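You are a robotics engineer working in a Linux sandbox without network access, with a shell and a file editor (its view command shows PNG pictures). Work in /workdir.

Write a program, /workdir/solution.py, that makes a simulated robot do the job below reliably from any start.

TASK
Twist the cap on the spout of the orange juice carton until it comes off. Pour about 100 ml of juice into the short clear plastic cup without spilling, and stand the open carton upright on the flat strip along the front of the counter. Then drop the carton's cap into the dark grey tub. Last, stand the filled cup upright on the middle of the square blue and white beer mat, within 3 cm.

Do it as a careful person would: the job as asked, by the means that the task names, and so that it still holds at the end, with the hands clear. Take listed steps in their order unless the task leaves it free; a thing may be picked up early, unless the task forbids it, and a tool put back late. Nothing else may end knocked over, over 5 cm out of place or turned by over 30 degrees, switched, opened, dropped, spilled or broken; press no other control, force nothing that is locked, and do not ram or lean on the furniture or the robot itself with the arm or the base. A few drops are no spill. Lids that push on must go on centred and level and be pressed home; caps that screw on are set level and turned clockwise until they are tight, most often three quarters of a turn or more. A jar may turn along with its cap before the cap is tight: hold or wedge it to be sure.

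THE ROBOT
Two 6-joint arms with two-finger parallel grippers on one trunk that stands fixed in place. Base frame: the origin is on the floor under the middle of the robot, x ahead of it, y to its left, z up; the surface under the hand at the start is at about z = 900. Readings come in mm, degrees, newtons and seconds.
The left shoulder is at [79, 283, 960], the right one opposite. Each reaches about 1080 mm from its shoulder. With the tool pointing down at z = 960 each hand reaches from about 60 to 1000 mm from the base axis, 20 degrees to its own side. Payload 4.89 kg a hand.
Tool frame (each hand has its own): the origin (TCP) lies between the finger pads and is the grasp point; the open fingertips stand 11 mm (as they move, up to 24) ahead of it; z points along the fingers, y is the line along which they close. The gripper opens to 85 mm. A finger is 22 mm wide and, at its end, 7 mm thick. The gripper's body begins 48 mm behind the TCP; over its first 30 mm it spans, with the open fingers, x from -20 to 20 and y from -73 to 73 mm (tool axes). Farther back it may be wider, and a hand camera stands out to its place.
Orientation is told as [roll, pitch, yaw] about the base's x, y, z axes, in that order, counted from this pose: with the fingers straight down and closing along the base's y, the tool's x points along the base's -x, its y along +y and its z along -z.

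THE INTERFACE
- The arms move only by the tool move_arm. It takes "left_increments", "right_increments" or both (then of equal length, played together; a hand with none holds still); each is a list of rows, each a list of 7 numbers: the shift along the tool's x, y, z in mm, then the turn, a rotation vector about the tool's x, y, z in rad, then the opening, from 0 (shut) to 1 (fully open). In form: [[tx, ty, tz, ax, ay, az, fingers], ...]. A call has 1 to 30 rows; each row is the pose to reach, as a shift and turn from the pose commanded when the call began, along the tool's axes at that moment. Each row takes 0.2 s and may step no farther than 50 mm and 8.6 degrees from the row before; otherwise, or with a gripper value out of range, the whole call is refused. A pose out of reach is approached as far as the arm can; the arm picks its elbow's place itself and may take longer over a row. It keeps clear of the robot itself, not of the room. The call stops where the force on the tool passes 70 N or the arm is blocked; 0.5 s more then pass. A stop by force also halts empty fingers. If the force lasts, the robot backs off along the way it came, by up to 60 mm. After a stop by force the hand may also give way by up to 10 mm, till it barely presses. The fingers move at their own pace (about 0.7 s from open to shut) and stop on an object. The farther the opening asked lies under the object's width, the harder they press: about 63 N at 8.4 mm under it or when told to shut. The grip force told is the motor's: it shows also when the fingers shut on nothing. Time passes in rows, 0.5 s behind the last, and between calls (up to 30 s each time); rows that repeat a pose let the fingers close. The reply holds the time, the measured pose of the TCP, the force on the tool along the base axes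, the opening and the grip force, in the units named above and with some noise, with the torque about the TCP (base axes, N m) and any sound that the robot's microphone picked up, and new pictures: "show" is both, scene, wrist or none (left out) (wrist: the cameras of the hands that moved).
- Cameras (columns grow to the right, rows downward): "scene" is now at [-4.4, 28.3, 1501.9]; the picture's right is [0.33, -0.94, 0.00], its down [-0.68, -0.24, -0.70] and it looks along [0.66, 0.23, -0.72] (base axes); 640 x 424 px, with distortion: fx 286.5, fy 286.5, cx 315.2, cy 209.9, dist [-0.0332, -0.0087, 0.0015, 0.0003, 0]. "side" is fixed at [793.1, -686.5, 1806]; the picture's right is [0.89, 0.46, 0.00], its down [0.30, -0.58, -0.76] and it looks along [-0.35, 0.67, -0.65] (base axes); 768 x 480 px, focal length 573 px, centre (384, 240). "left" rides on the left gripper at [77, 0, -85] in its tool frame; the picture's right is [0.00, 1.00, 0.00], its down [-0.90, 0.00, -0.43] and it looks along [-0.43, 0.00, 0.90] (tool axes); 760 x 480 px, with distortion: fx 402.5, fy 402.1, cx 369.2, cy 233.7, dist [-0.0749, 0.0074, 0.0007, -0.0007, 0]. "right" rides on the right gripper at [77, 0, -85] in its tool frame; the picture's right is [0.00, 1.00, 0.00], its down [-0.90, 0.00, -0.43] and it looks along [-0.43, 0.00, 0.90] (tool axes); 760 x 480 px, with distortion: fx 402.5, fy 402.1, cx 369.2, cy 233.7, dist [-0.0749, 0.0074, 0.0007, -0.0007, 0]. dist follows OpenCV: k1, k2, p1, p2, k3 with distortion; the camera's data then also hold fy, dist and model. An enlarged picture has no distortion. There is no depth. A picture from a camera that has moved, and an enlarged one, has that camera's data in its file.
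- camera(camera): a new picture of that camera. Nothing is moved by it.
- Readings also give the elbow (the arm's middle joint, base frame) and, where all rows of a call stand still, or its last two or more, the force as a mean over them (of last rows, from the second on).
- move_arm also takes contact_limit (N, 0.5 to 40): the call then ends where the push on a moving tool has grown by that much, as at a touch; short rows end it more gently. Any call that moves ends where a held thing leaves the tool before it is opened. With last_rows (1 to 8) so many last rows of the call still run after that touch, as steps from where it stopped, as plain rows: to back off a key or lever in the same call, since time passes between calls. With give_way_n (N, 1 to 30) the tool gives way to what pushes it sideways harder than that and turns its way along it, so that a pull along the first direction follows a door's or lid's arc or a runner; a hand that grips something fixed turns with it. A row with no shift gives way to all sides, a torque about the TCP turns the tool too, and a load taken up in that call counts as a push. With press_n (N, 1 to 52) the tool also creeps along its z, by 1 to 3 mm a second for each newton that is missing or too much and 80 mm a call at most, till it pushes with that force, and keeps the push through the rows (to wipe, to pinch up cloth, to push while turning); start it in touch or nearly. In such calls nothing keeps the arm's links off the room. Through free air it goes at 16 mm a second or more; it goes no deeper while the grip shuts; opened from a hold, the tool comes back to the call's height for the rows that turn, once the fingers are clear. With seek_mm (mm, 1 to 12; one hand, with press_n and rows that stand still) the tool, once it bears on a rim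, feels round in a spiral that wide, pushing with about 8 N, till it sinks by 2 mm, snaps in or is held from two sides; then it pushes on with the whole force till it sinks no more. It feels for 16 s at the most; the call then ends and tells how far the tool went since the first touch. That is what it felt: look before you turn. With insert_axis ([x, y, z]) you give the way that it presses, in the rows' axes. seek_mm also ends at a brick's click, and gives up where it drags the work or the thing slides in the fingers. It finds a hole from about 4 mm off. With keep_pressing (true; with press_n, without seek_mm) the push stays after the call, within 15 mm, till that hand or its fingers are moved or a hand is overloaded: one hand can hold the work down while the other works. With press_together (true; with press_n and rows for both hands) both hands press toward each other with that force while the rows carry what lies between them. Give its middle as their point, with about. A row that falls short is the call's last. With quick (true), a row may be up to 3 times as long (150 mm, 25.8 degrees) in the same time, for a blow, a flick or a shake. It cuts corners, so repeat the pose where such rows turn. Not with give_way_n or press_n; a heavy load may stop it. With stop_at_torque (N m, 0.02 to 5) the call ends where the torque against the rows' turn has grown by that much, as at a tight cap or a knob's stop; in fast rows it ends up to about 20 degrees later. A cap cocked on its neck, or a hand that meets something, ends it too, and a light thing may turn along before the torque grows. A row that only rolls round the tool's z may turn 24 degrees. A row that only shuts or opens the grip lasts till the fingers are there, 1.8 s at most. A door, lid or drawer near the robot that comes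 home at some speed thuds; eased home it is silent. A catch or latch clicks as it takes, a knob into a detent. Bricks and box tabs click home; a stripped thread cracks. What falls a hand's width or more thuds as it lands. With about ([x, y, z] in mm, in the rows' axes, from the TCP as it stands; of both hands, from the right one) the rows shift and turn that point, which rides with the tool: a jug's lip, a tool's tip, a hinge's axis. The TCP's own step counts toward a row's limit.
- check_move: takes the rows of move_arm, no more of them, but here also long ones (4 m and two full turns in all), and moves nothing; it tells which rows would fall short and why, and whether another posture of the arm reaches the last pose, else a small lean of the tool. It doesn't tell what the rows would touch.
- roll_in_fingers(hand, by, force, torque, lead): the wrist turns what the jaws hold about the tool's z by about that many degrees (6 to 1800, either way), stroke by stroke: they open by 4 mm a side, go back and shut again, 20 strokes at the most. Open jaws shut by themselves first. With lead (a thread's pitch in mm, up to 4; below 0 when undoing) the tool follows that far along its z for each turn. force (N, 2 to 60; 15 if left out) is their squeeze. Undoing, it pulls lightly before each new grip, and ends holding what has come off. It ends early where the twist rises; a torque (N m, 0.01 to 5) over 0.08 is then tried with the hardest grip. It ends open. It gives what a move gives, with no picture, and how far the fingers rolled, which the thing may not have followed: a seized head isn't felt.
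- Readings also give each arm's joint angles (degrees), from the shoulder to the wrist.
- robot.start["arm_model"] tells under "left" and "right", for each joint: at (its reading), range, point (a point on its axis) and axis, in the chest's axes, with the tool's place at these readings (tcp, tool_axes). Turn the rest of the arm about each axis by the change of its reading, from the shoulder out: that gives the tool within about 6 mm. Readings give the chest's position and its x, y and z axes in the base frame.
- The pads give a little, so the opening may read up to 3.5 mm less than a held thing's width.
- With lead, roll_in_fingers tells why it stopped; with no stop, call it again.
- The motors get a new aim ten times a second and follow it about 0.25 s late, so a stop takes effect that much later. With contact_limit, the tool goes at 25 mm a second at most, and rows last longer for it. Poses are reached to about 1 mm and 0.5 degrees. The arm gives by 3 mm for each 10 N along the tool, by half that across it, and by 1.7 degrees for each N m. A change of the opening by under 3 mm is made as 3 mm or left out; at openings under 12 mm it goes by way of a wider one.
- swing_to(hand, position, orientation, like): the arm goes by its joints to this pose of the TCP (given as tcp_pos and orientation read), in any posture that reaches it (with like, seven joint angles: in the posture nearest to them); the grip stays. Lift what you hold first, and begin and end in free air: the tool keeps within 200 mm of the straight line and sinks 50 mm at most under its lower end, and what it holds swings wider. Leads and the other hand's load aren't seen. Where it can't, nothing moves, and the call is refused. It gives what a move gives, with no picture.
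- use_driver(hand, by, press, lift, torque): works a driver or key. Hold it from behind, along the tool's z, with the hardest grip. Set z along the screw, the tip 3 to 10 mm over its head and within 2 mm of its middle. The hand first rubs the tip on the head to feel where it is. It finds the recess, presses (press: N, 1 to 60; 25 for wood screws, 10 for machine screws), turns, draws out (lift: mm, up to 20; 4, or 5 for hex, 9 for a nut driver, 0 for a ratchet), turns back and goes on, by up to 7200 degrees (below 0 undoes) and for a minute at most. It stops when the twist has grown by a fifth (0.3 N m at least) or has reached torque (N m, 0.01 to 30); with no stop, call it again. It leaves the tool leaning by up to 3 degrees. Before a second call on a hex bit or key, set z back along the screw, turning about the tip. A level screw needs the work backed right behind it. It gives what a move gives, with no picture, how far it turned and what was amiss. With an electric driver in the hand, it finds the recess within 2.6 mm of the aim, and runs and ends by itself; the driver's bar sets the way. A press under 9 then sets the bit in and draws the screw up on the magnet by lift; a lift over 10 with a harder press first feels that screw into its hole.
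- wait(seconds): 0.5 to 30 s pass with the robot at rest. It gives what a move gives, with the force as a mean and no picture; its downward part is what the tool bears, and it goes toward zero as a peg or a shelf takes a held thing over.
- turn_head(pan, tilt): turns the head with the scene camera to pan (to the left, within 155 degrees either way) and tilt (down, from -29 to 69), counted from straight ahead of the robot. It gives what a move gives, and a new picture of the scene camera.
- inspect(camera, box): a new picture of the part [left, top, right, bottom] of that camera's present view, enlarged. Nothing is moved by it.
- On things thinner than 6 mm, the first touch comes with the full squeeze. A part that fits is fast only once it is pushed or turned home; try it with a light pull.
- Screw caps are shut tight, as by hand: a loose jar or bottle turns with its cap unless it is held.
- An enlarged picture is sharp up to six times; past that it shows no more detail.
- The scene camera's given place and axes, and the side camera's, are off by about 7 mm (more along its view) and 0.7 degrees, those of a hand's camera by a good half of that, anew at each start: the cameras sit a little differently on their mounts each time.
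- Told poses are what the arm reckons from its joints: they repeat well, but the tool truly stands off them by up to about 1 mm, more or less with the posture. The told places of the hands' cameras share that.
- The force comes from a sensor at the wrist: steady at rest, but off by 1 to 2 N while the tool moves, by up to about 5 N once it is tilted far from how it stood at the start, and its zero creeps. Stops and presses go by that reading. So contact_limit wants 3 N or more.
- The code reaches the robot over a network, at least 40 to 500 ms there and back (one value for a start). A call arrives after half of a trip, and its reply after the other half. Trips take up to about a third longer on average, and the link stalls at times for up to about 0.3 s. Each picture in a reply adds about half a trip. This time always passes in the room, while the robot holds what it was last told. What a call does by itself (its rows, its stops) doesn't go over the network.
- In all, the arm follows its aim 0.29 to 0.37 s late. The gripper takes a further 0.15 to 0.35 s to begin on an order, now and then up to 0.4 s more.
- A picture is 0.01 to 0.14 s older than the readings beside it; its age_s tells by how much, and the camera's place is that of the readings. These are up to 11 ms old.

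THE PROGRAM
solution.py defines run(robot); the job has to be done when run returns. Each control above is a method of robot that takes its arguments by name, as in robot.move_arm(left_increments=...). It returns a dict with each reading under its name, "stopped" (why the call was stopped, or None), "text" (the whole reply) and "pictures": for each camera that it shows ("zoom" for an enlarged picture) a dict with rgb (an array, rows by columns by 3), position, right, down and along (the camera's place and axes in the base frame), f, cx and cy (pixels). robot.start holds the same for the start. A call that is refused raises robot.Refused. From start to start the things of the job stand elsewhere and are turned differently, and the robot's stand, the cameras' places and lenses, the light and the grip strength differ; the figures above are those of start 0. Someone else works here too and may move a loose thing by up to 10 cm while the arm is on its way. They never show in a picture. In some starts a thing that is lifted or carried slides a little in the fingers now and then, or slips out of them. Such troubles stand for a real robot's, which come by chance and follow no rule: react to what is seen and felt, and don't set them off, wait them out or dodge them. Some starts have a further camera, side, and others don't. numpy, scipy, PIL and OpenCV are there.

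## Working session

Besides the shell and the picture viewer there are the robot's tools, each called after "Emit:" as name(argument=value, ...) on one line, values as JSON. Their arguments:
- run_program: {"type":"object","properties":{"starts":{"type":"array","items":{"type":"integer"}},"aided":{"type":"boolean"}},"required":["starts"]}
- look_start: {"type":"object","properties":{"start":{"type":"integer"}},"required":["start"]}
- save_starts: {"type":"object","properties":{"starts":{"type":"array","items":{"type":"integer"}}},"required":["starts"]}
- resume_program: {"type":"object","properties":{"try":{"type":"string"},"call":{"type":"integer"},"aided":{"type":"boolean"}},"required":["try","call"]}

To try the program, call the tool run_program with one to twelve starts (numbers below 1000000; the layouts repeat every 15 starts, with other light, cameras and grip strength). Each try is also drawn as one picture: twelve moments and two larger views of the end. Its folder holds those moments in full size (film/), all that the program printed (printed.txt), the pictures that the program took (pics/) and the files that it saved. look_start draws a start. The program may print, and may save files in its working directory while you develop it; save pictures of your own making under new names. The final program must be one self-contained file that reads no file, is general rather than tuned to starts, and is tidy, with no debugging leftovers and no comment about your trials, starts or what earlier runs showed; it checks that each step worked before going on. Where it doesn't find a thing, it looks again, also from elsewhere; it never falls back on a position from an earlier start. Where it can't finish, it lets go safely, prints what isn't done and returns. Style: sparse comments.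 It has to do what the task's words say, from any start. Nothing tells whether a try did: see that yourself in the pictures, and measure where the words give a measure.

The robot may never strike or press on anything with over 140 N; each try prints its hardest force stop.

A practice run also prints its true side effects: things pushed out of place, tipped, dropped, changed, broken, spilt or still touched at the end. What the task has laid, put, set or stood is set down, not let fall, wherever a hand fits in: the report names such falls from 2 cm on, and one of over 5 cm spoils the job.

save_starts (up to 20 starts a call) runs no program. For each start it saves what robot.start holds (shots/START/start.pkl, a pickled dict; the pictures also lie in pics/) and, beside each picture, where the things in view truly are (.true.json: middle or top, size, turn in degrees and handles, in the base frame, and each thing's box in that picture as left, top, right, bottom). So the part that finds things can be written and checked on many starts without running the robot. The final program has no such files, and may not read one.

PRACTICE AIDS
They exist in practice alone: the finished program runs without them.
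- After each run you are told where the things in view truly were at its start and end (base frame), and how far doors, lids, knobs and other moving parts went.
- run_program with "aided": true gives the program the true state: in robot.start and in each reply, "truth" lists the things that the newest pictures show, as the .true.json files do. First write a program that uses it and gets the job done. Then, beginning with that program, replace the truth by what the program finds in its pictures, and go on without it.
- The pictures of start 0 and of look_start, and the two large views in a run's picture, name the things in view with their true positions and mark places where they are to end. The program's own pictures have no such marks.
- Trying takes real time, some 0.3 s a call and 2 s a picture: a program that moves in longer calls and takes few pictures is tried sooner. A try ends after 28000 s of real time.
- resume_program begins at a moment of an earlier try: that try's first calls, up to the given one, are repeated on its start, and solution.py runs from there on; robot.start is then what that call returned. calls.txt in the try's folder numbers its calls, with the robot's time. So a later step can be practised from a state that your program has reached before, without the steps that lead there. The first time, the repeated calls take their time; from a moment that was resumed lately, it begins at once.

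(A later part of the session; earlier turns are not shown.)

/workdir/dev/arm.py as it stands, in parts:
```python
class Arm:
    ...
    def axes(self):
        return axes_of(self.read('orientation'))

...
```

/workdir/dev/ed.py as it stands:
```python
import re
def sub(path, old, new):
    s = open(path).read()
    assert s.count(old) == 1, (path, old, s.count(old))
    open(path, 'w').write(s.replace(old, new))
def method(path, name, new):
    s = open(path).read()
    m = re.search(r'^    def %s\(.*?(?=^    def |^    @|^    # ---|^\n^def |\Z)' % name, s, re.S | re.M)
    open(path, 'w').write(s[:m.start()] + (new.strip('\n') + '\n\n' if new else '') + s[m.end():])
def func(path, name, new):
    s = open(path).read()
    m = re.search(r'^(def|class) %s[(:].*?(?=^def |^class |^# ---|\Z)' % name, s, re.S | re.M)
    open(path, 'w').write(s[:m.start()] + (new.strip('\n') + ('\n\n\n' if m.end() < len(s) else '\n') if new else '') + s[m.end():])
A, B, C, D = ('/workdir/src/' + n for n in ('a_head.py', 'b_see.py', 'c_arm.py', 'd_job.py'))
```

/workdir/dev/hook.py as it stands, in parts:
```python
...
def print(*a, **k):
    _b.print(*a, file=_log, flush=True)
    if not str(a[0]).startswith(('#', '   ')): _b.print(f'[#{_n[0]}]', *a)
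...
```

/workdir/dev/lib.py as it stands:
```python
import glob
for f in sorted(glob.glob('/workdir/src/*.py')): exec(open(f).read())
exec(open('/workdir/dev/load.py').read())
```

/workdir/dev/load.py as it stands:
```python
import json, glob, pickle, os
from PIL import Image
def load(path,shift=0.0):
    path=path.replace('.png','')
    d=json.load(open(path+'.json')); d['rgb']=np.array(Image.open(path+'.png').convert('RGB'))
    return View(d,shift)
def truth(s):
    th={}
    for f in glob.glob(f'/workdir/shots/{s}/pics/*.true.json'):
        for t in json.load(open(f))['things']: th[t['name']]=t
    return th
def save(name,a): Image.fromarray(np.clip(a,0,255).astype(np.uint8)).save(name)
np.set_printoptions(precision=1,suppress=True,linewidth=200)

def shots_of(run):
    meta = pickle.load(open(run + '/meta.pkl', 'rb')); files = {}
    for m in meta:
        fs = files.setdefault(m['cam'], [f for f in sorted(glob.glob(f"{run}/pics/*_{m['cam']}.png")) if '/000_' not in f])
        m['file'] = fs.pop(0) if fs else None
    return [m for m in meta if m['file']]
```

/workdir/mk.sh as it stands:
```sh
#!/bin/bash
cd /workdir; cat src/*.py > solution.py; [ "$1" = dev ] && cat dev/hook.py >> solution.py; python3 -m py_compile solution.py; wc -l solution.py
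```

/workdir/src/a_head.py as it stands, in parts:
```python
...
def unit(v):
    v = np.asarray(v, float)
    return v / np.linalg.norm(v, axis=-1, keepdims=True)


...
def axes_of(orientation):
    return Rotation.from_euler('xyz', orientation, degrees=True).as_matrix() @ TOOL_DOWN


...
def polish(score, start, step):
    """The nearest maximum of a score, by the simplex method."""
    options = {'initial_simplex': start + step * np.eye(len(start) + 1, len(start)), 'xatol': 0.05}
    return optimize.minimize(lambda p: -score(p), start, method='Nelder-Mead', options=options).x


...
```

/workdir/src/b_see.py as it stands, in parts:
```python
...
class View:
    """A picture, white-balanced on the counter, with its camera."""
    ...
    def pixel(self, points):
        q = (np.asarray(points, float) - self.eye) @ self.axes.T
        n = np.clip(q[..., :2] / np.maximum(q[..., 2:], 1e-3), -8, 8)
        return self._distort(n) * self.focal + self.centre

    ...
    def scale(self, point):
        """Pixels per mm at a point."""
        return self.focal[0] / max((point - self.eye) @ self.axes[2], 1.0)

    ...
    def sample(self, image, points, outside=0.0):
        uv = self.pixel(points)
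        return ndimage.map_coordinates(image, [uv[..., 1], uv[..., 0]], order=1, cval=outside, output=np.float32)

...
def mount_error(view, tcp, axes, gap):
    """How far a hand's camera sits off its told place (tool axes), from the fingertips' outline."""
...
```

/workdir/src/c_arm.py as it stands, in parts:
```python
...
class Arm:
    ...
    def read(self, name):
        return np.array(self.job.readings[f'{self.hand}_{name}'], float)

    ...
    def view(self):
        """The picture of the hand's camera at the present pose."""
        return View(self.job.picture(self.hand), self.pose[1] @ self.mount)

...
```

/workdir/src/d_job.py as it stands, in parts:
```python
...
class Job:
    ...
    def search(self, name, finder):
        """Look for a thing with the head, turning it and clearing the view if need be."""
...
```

View /tmp/m.png

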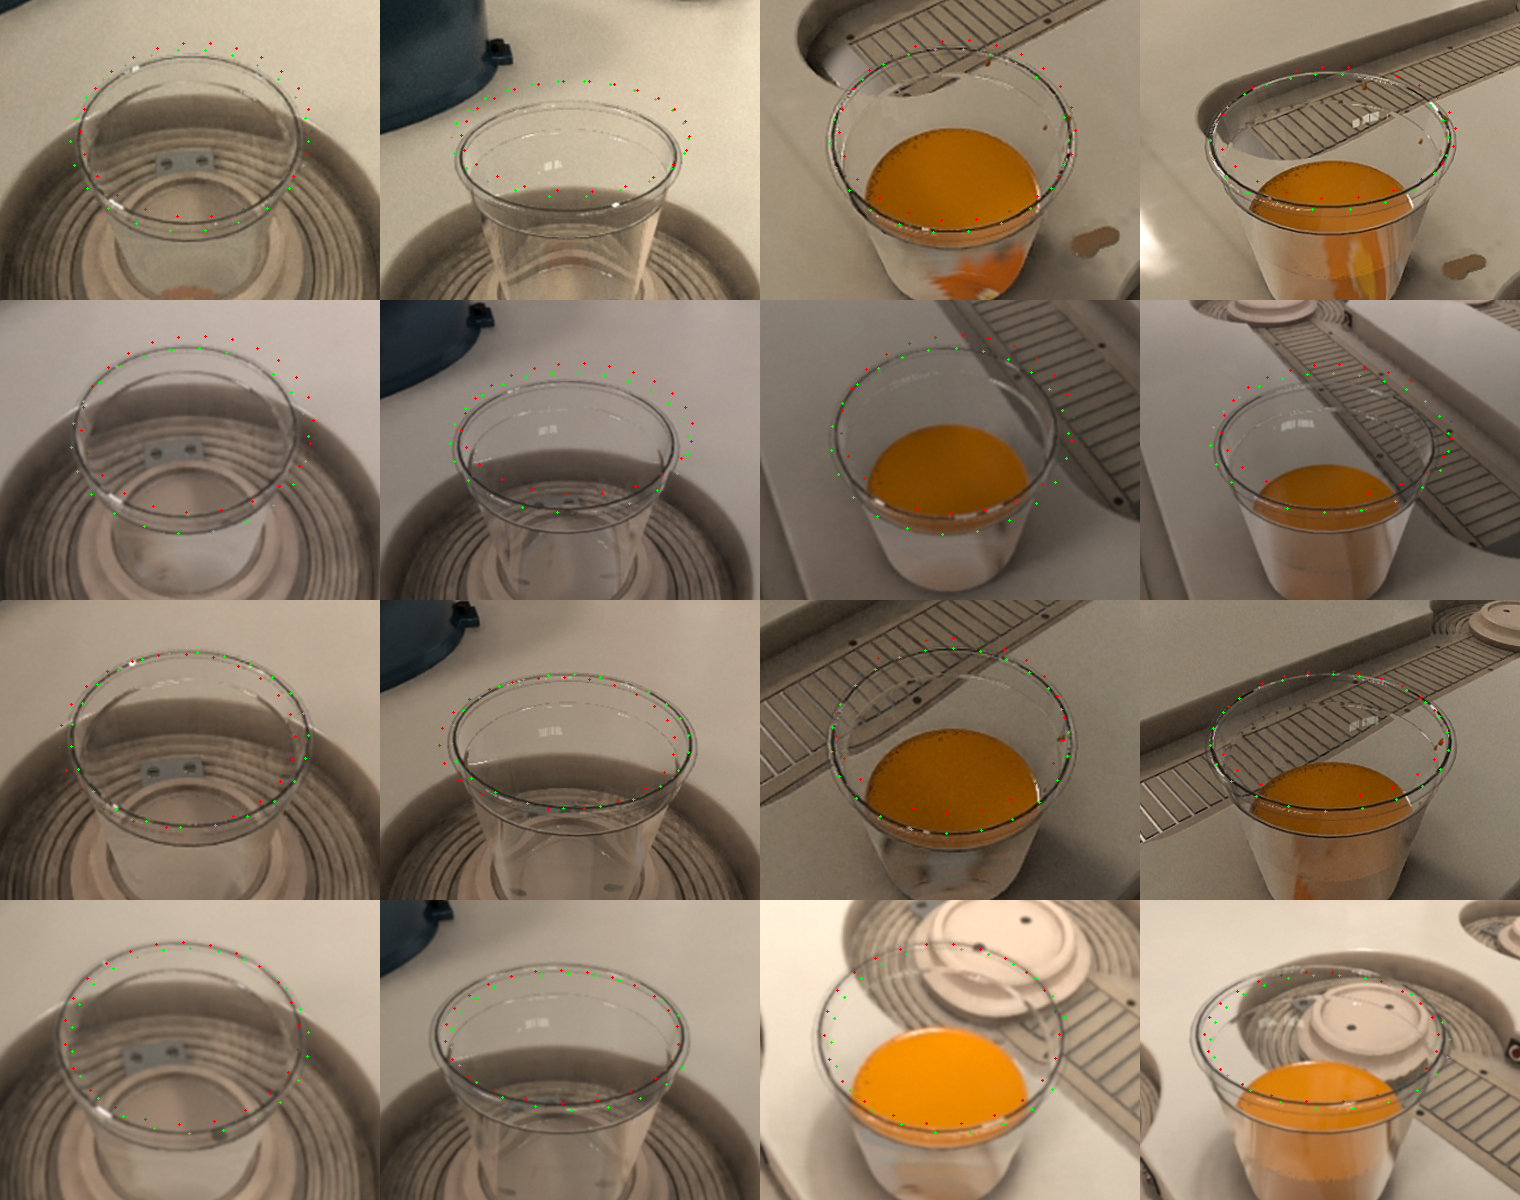

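```bash
cd /workdir && cat > /tmp/fr4.py <<'EOF'
exec(open('/workdir/dev/lib.py').read())
for run in ('runs/021_start8','runs/023_start28','runs/023_start29','runs/023_start17','runs/023_start27'):
    sh=[m for m in shots_of(run) if m['cam'] in('left',) and ('take_cup' in m['names'][:2] or 'stand_cup' in m['names'][:1])]
    print(run, open(run+'/log.txt').read().split('mount_error')[1][:20], *[mount_error(load(m['file']),*m['pose'],85.1) for m in sh])
ims=[np.array(Image.open(f'runs/{r}/pics/000_left.png').convert('RGB')) for r in ('021_start8','023_start28','023_start29','023_start17')]
save('/tmp/m.png',np.vstack([np.hstack(ims[:2]),np.hstack(ims[2:])]))
EOF
python3 /tmp/fr4.py
```

```text
runs/021_start8  [-0.3  1.9  7.4] (0 [ 6.6  1.7 -8.2] [ 6.6  1.7 -8. ] [ 6.8  1.9 -7.9]
runs/023_start28  [2.5 2.5 6.9] (0.1s [3.  2.8 7.1] [2.6 2.5 7.6] [ 8.7 -1.3 -0.6] [3.  2.9 7.2] [ 8.9 -1.7 -1. ] [ 8.8  3.2 -9.3]
runs/023_start29  [-1.2 -4.3  1.5] (0 [-0.3 -4.9  1.1] [-0.8 -5.2  2.4] [-1.3 -4.7 -0.6]
runs/023_start17  [ 0.8 -2.7  3.4] (0 [-3.  -1.2  8.4] [0.1 1.5 4.4] [-3.3 -0.8  8.2] [-3.8 -1.1  7.4] [-3.7 -0.6  7.3] [-2.9 -1.   8.1]
runs/023_start27  [-4.5  1.9  9.9] (0 [-3.5  0.9  9.8] [-4.5  0.9 11.1] [-4.2  0.9  8.6] [-3.6  0.6  9.3] [-4.4  0.8  8.6] [-4.1  0.9 10.2]
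```

View /tmp/m.png

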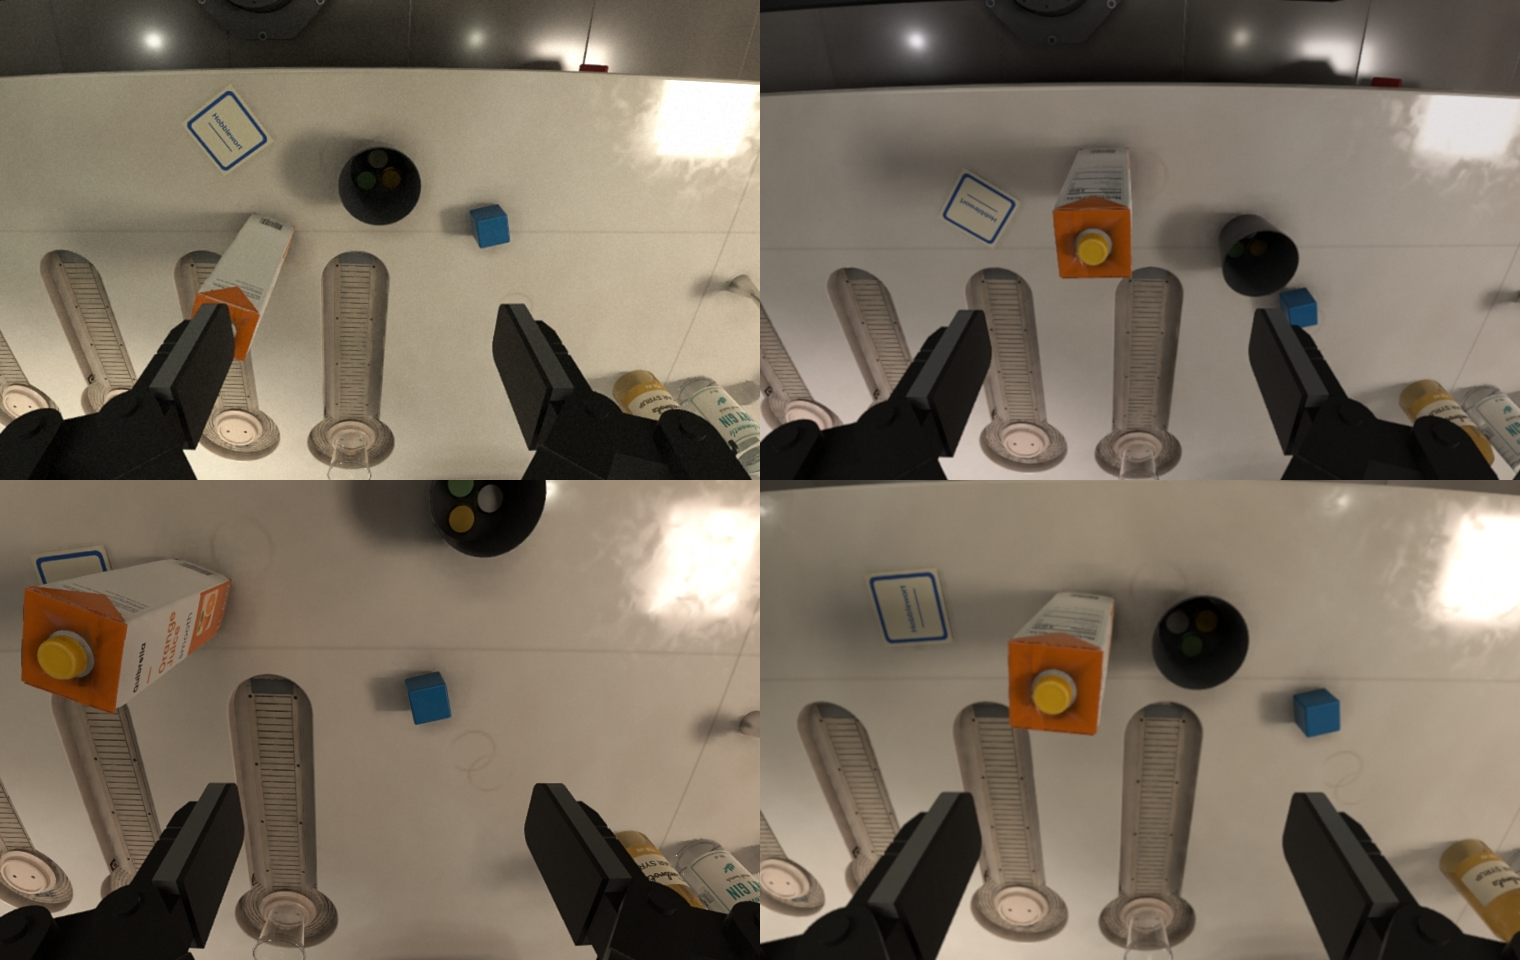

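```bash
cd /workdir && cat > /tmp/e.py <<'EOF'
exec(open('dev/ed.py').read())
func(B, 'mount_error', '''
def mount_error(view, tcp, axes, gap):
    """How far a hand's camera sits off its told place (tool axes), from the fingertips' outline."""
    light = np.log(view.val + 0.2 * view.white)
    edges, outward = [], []
    for side in (1, -1):
        pad, back = side * gap / 2, side * (gap / 2 + 7)
        corners = np.array([[10.5, back, 1], [10.5, back, 9.5], [10.5, pad, 9.5], [-11, pad, 9.5], [-11, pad, -15]])
        for a, b in zip(corners, corners[1:]):
            edge = tcp + (a + (b - a) * np.linspace(0.2, 0.8, 6)[:, None]) @ axes.T
            du, dv = unit(view.pixel(edge[-1]) - view.pixel(edge[0]))
            edges.append(edge)
            outward.append(side * (du * view.axes[1] - dv * view.axes[0]) / view.scale(edge[0]))
    edges, outward = np.array(edges), np.array(outward)[:, None]

    def score(errors, width=2.0):
        at = edges - (errors @ axes.T)[..., None, None, :]
        step = view.sample(light, at + outward * width) - view.sample(light, at - outward * width)
        return np.tanh(step / 0.4).mean((-1, -2))

    trials = np.mgrid[-12:13, -12:13, -20:21:2].reshape(3, -1).T @ view.axes @ axes
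    error = max((polish(score, start, 1.0) for start in trials[np.argsort(score(trials, 3.0))[-3:]]), key=score)
    return error if score(error) > 0.4 else np.zeros(3)
''')
EOF
cp src/b_see.py /tmp/b_old.py; python3 /tmp/e.py; cat > /tmp/fr5.py <<'EOF'
exec(open('/workdir/dev/lib.py').read())
import time
ims=[]
for run in sorted(glob.glob('runs/02[13]*')):
    s=int(run.split('start')[1]); st=pickle.load(open(f'shots/{s}/start.pkl','rb'))
    for h in ('left','right'):
        pose=np.array(st[h+'_tcp_pos']),axes_of(st[h+'_orientation'])
        v=load(run+f'/pics/000_{h}.png'); t0=time.time(); e=mount_error(v,*pose,85.1); dt=time.time()-t0
        sh=[m for m in shots_of(run) if m['cam']==h and ('take_cup' in m['names'][:2] or 'stand_cup' in m['names'][:1] or m['names'][:2]==['travel','take_carton'] or m['names'][0]=='put_carton_back')]
        print(run[5:],h[0],e,'|',*['%.1f'%np.linalg.norm(mount_error(load(m['file']),*m['pose'],85.1)-e) for m in sh], '%.1fs'%dt)
        if h=='left' and s in (8,28,17,29):
            im=np.array(Image.open(run+f'/pics/000_{h}.png').convert('RGB')); im=cv2.resize(im,None,fx=3,fy=3,interpolation=cv2.INTER_CUBIC)
            for side in (1,-1):
                pad,back=side*42.55,side*49.55
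                c=np.array([[10.5, back, 1], [10.5, back, 9.5], [10.5, pad, 9.5], [-11, pad, 9.5], [-11, pad, -15]])
                cv2.polylines(im,[(v.pixel(pose[0]+(c-e)@pose[1].T)*3+1).astype(np.int32)],False,(0,255,0))
            ims.append(np.hstack([im[860:1340,400:780],im[860:1340,1440:1820]]))
save('/tmp/m.png',np.vstack([np.hstack(ims[:2]),np.hstack(ims[2:])]))
EOF
python3 /tmp/fr5.py
```

```text
021_start10 l [ 0.1  2.8 -4.6] | 1.6 1.5 1.6 0.2s
021_start10 r [ 0.4  3.4 -0.5] | 1.5 0.1s
021_start11 l [ 1.9  0.3 -5.5] | 1.2 1.4 1.4 0.1s
021_start11 r [0.9 0.2 6.6] | 1.4 2.0 0.2s
021_start12 l [-7.8 -3.1  2. ] | 1.2 1.3 1.2 1.1 1.0 1.1 0.2s
021_start12 r [ 1.2  2.7 -3.4] | 1.5 1.3 0.1s
021_start13 l [-0.4  3.9 -0. ] | 0.5 1.1 0.4 0.5 0.2 0.1 0.1s
021_start13 r [-3.   3.6  7.1] | 0.9 0.8 1.2 0.1s
021_start14 l [ 2.9 -3.6  1. ] | 0.8 1.1 1.3 0.1s
021_start14 r [-3.6  4.  -0.2] | 2.9 1.8 1.2 5.4 1.0 0.2s
021_start3 l [-4.5 -2.5  5.5] | 2.5 2.4 2.3 2.5 2.2 2.0 0.1s
021_start3 r [-3.  -5.4  6.2] | 1.6 1.3 0.2s
021_start7 l [-3.4  0.7 -4.5] | 0.9 1.4 1.0 1.3 1.0 0.9 0.2s
021_start7 r [-0.2  1.2 -7.8] | 1.3 3.3 0.2s
021_start8 l [ 5.3  2.1 -9. ] | 1.6 1.7 1.9 0.2s
021_start8 r [2.7 2.6 2.7] | 9.1 1.2 3.0 6.3 1.7 0.2s
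021_start9 l [ 4.3 -4.  -4.1] | 0.2 1.0 0.4 0.1s
021_start9 r [ 1.5  0.9 -2.5] | 16.5 2.1 2.3 0.9 1.1 0.1s
023_start15 l [-3.2 -4.7  4.4] | 0.8 0.2 0.5 0.7 1.0 1.2 0.2s
023_start15 r [-1.3 -3.8  8.1] | 1.3 1.3 0.2s
023_start17 l [-2.9 -0.6  8.3] | 0.8 0.5 0.6 0.6 1.2 0.4 0.2s
023_start17 r [ 0.6 -2.1  3.4] | 2.3 1.4 0.2s
023_start18 l [-3.2  0.8  1.6] | 1.6 1.9 1.5 1.6 1.5 2.0 0.2s
023_start18 r [-0.2 -2.3 -1.1] | 2.1 2.1 0.2s
023_start22 l [ 4.1 -2.3 -0.6] | 1.0 2.1 1.2 1.2 1.3 1.1 0.2s
023_start22 r [ 0.4  2.1 -1.2] | 1.3 1.1 0.1s
023_start23 l [-4.   4.4  7.7] | 0.5 1.1 0.8 0.1s
023_start23 r [1.5 2.5 2.7] | 16.1 0.9 0.9 6.5 0.8 0.7 0.1s
023_start24 l [-0.   4.8 -2.5] | 0.6 1.1 0.9 0.2s
023_start24 r [ 3.5  3.4 -1.4] | 2.0 1.6 7.4 1.4 1.6 0.2s
023_start25 l [ 7.7  3.  -7.4] | 0.3 0.4 0.6 0.1s
023_start25 r [-3.1  1.7  2.1] | 1.1 1.1 1.3 0.9 1.5 0.2s
023_start26 l [ 1.5 -0.6 -2.5] | 0.4 0.4 0.3 0.2s
023_start26 r [2.7 1.5 2.2] | 0.8 0.6 0.2 16.9 0.7 0.1s
023_start27 l [-4.2  1.9  9.5] | 1.2 1.6 1.2 1.5 1.3 0.9 0.1s
023_start27 r [ 2.6 -3.1  3.6] | 1.2 0.7 0.2s
023_start28 l [ 8.3  2.9 -9.6] | 0.8 1.1 0.5 7.5 0.4 0.8 0.2s
023_start28 r [ 3.2 -1.4  3.9] | 15.7 0.5 0.1s
023_start29 l [-0.7 -4.2  0.6] | 1.0 1.0 0.7 0.2s
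023_start29 r [ 0.3 -0.2  9.3] | 0.4 0.7 0.3 0.5 0.3 0.2s
023_start30 l [-4.  -2.1 -3.4] | 0.7 1.0 0.7 0.7 0.7 1.0 0.2s
023_start30 r [ 3.4  2.7 -7.5] | 0.8 1.8 0.1s
```

View /tmp/m.png

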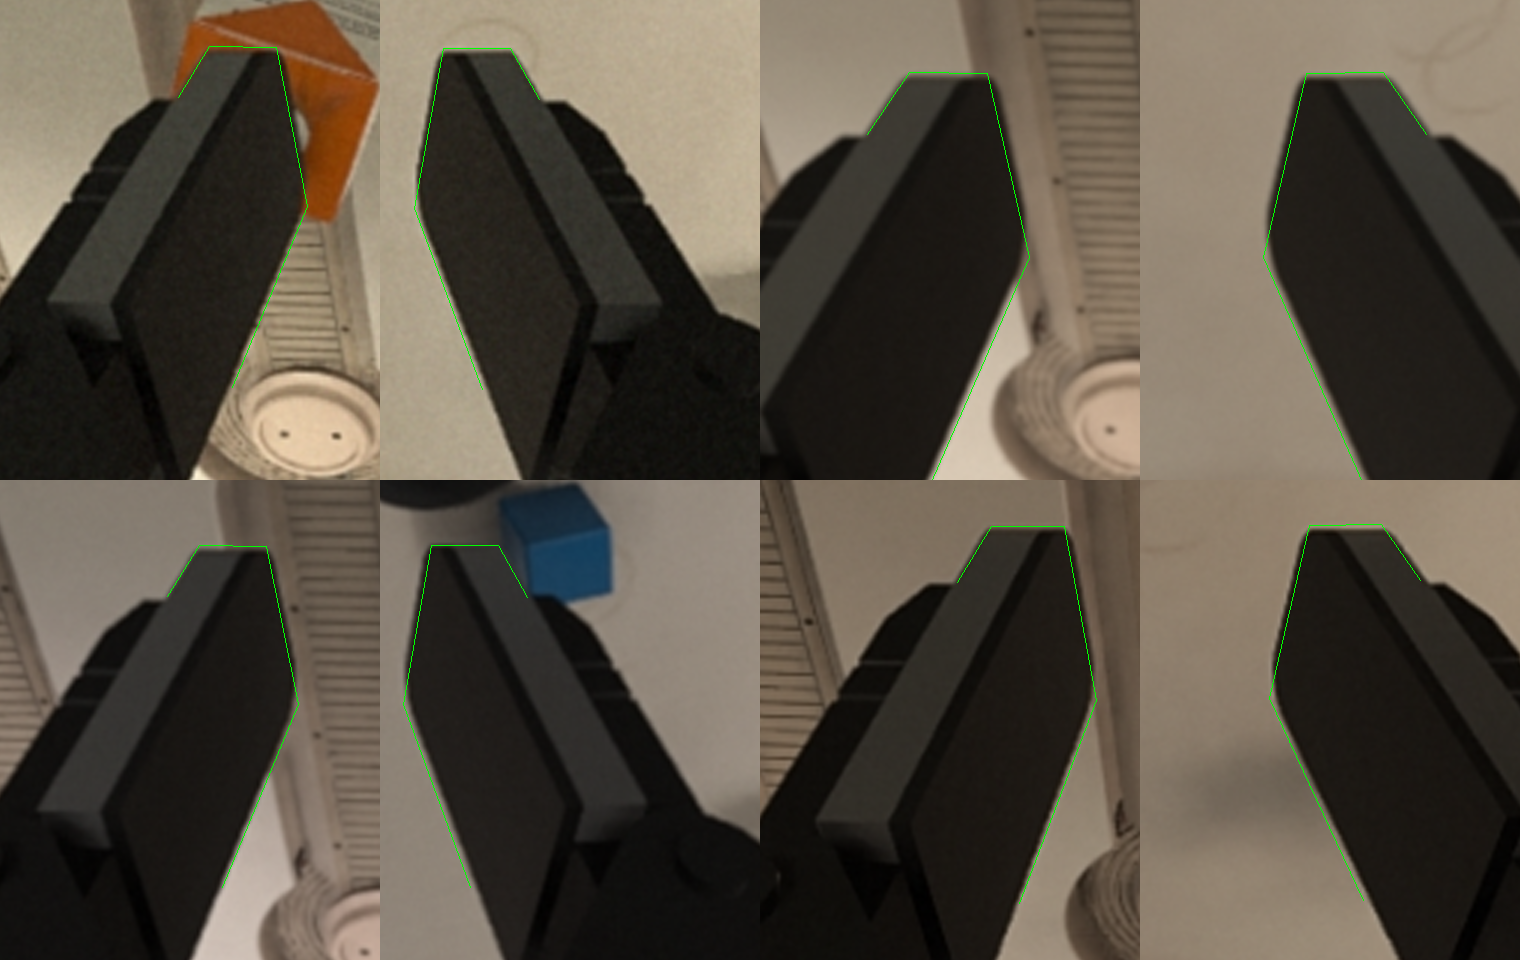

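```bash
cd /workdir && sed -i 's/np.mgrid\[-12:13, -12:13, -20:21:2\]/np.mgrid[-14:15, -14:15, -24:25:2]/' src/b_see.py && cat > /tmp/fr6.py <<'EOF'
exec(open('/workdir/dev/lib.py').read())
import re
src=open('src/b_see.py').read(); f=re.search(r'def mount_error.*?(?=\ndef )',src,re.S).group(0).replace('return error if score(error) > 0.4 else np.zeros(3)','return error,score(error)'); exec(f)
R=[]
for s in range(60):
    st=pickle.load(open(f'shots/{s}/start.pkl','rb'))
    for h in ('left','right'):
        pose=np.array(st[h+'_tcp_pos']),axes_of(st[h+'_orientation'])
        v=View(st['pictures'][h]); e,sc=mount_error(v,*pose,85.1)
        im=cv2.resize(np.array(st['pictures'][h]['rgb'],np.uint8),None,fx=2,fy=2)
        for side in (1,-1):
            pad,back=side*42.55,side*49.55
            c=np.array([[10.5, back, 1], [10.5, back, 9.5], [10.5, pad, 9.5], [-11, pad, 9.5], [-11, pad, -15]])
            cv2.polylines(im,[(v.pixel(pose[0]+(c-e)@pose[1].T)*2+.5).astype(np.int32)],False,(0,255,0))
        R.append((sc,s,h,e@pose[1].T@v.axes.T,np.hstack([im[570:890,290:540],im[570:890,940:1190]])))
R.sort(key=lambda r:r[0])
print([(round(float(r[0]),2),r[1],r[2][0]) for r in R[:12]], np.median([r[0] for r in R]))
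E=np.array([r[3] for r in R]); print(E.mean(0),E.std(0),abs(E).max(0))
save('/tmp/m.png',np.vstack([np.hstack([r[4] for r in R[i:i+3]]) for i in (0,3,6)]))
EOF
python3 /tmp/fr6.py
```

```text
[(0.75, 20, 'r'), (0.76, 13, 'l'), (0.78, 28, 'l'), (0.78, 32, 'r'), (0.79, 57, 'l'), (0.79, 50, 'r'), (0.8, 11, 'l'), (0.8, 53, 'l'), (0.8, 2, 'r'), (0.81, 9, 'l'), (0.81, 34, 'l'), (0.82, 17, 'r')] 0.88581884
[ 0.3 -0.3  0.5] [2.7 2.5 5.1] [ 7.6  6.2 12.2]
```

View /tmp/m.png

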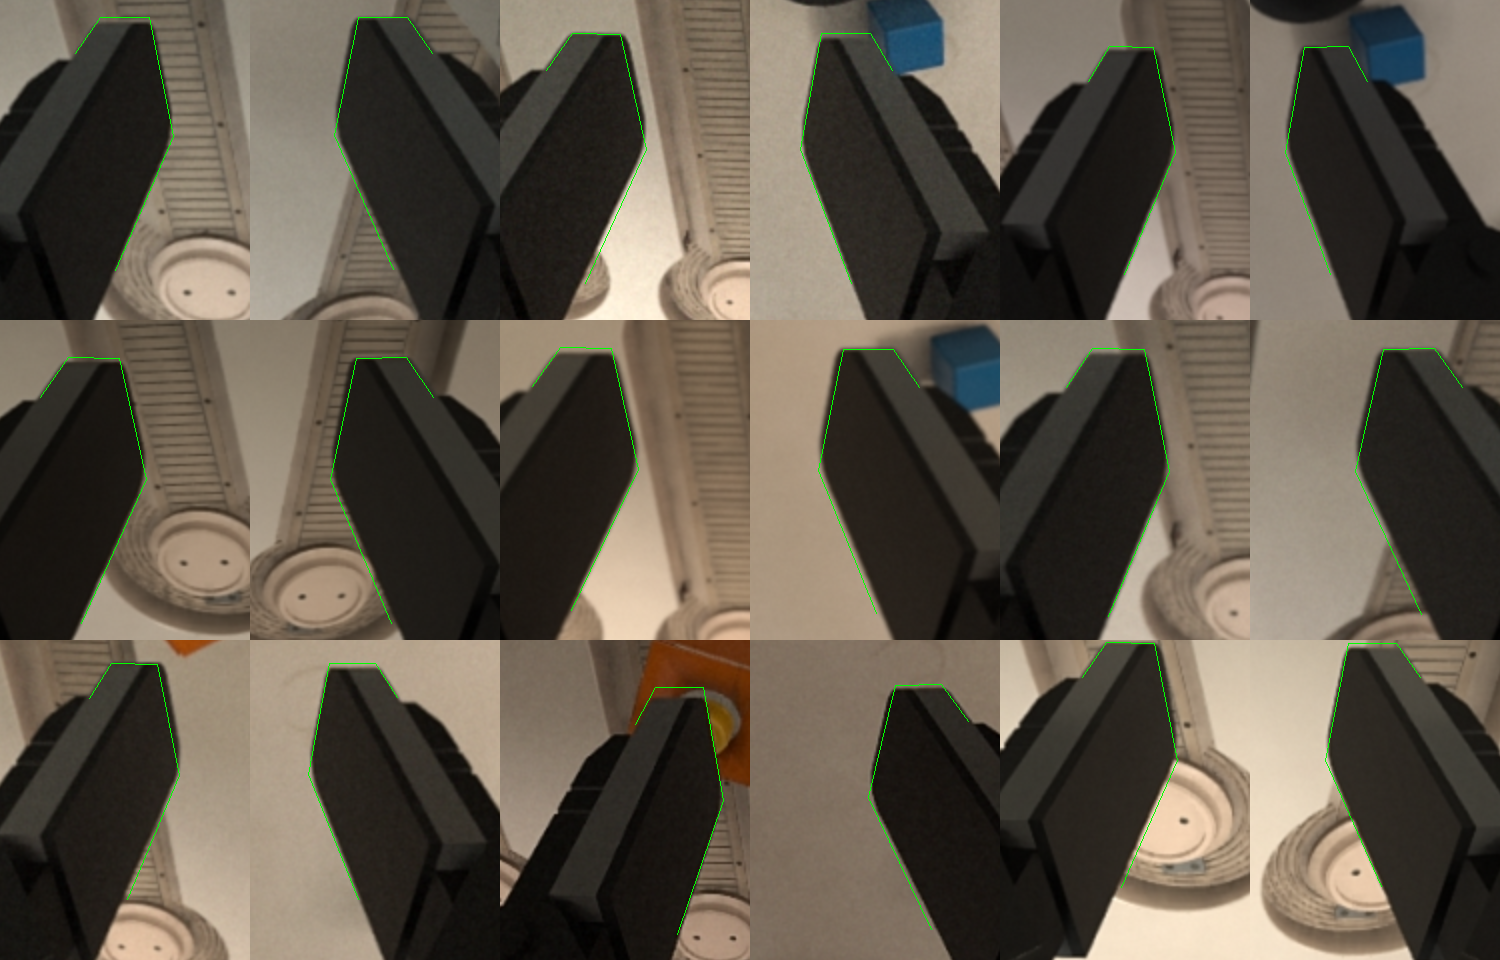

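```bash
cd /workdir && sed -i 's/np.mgrid\[-14:15, -14:15, -24:25:2\]/np.mgrid[-12:13, -12:13, -20:21:2]/; s/return error if score(error) > 0.4 else/return error if score(error) > 0.5 else/' src/b_see.py && ./mk.sh dev
```

```text
1637 solution.py
```

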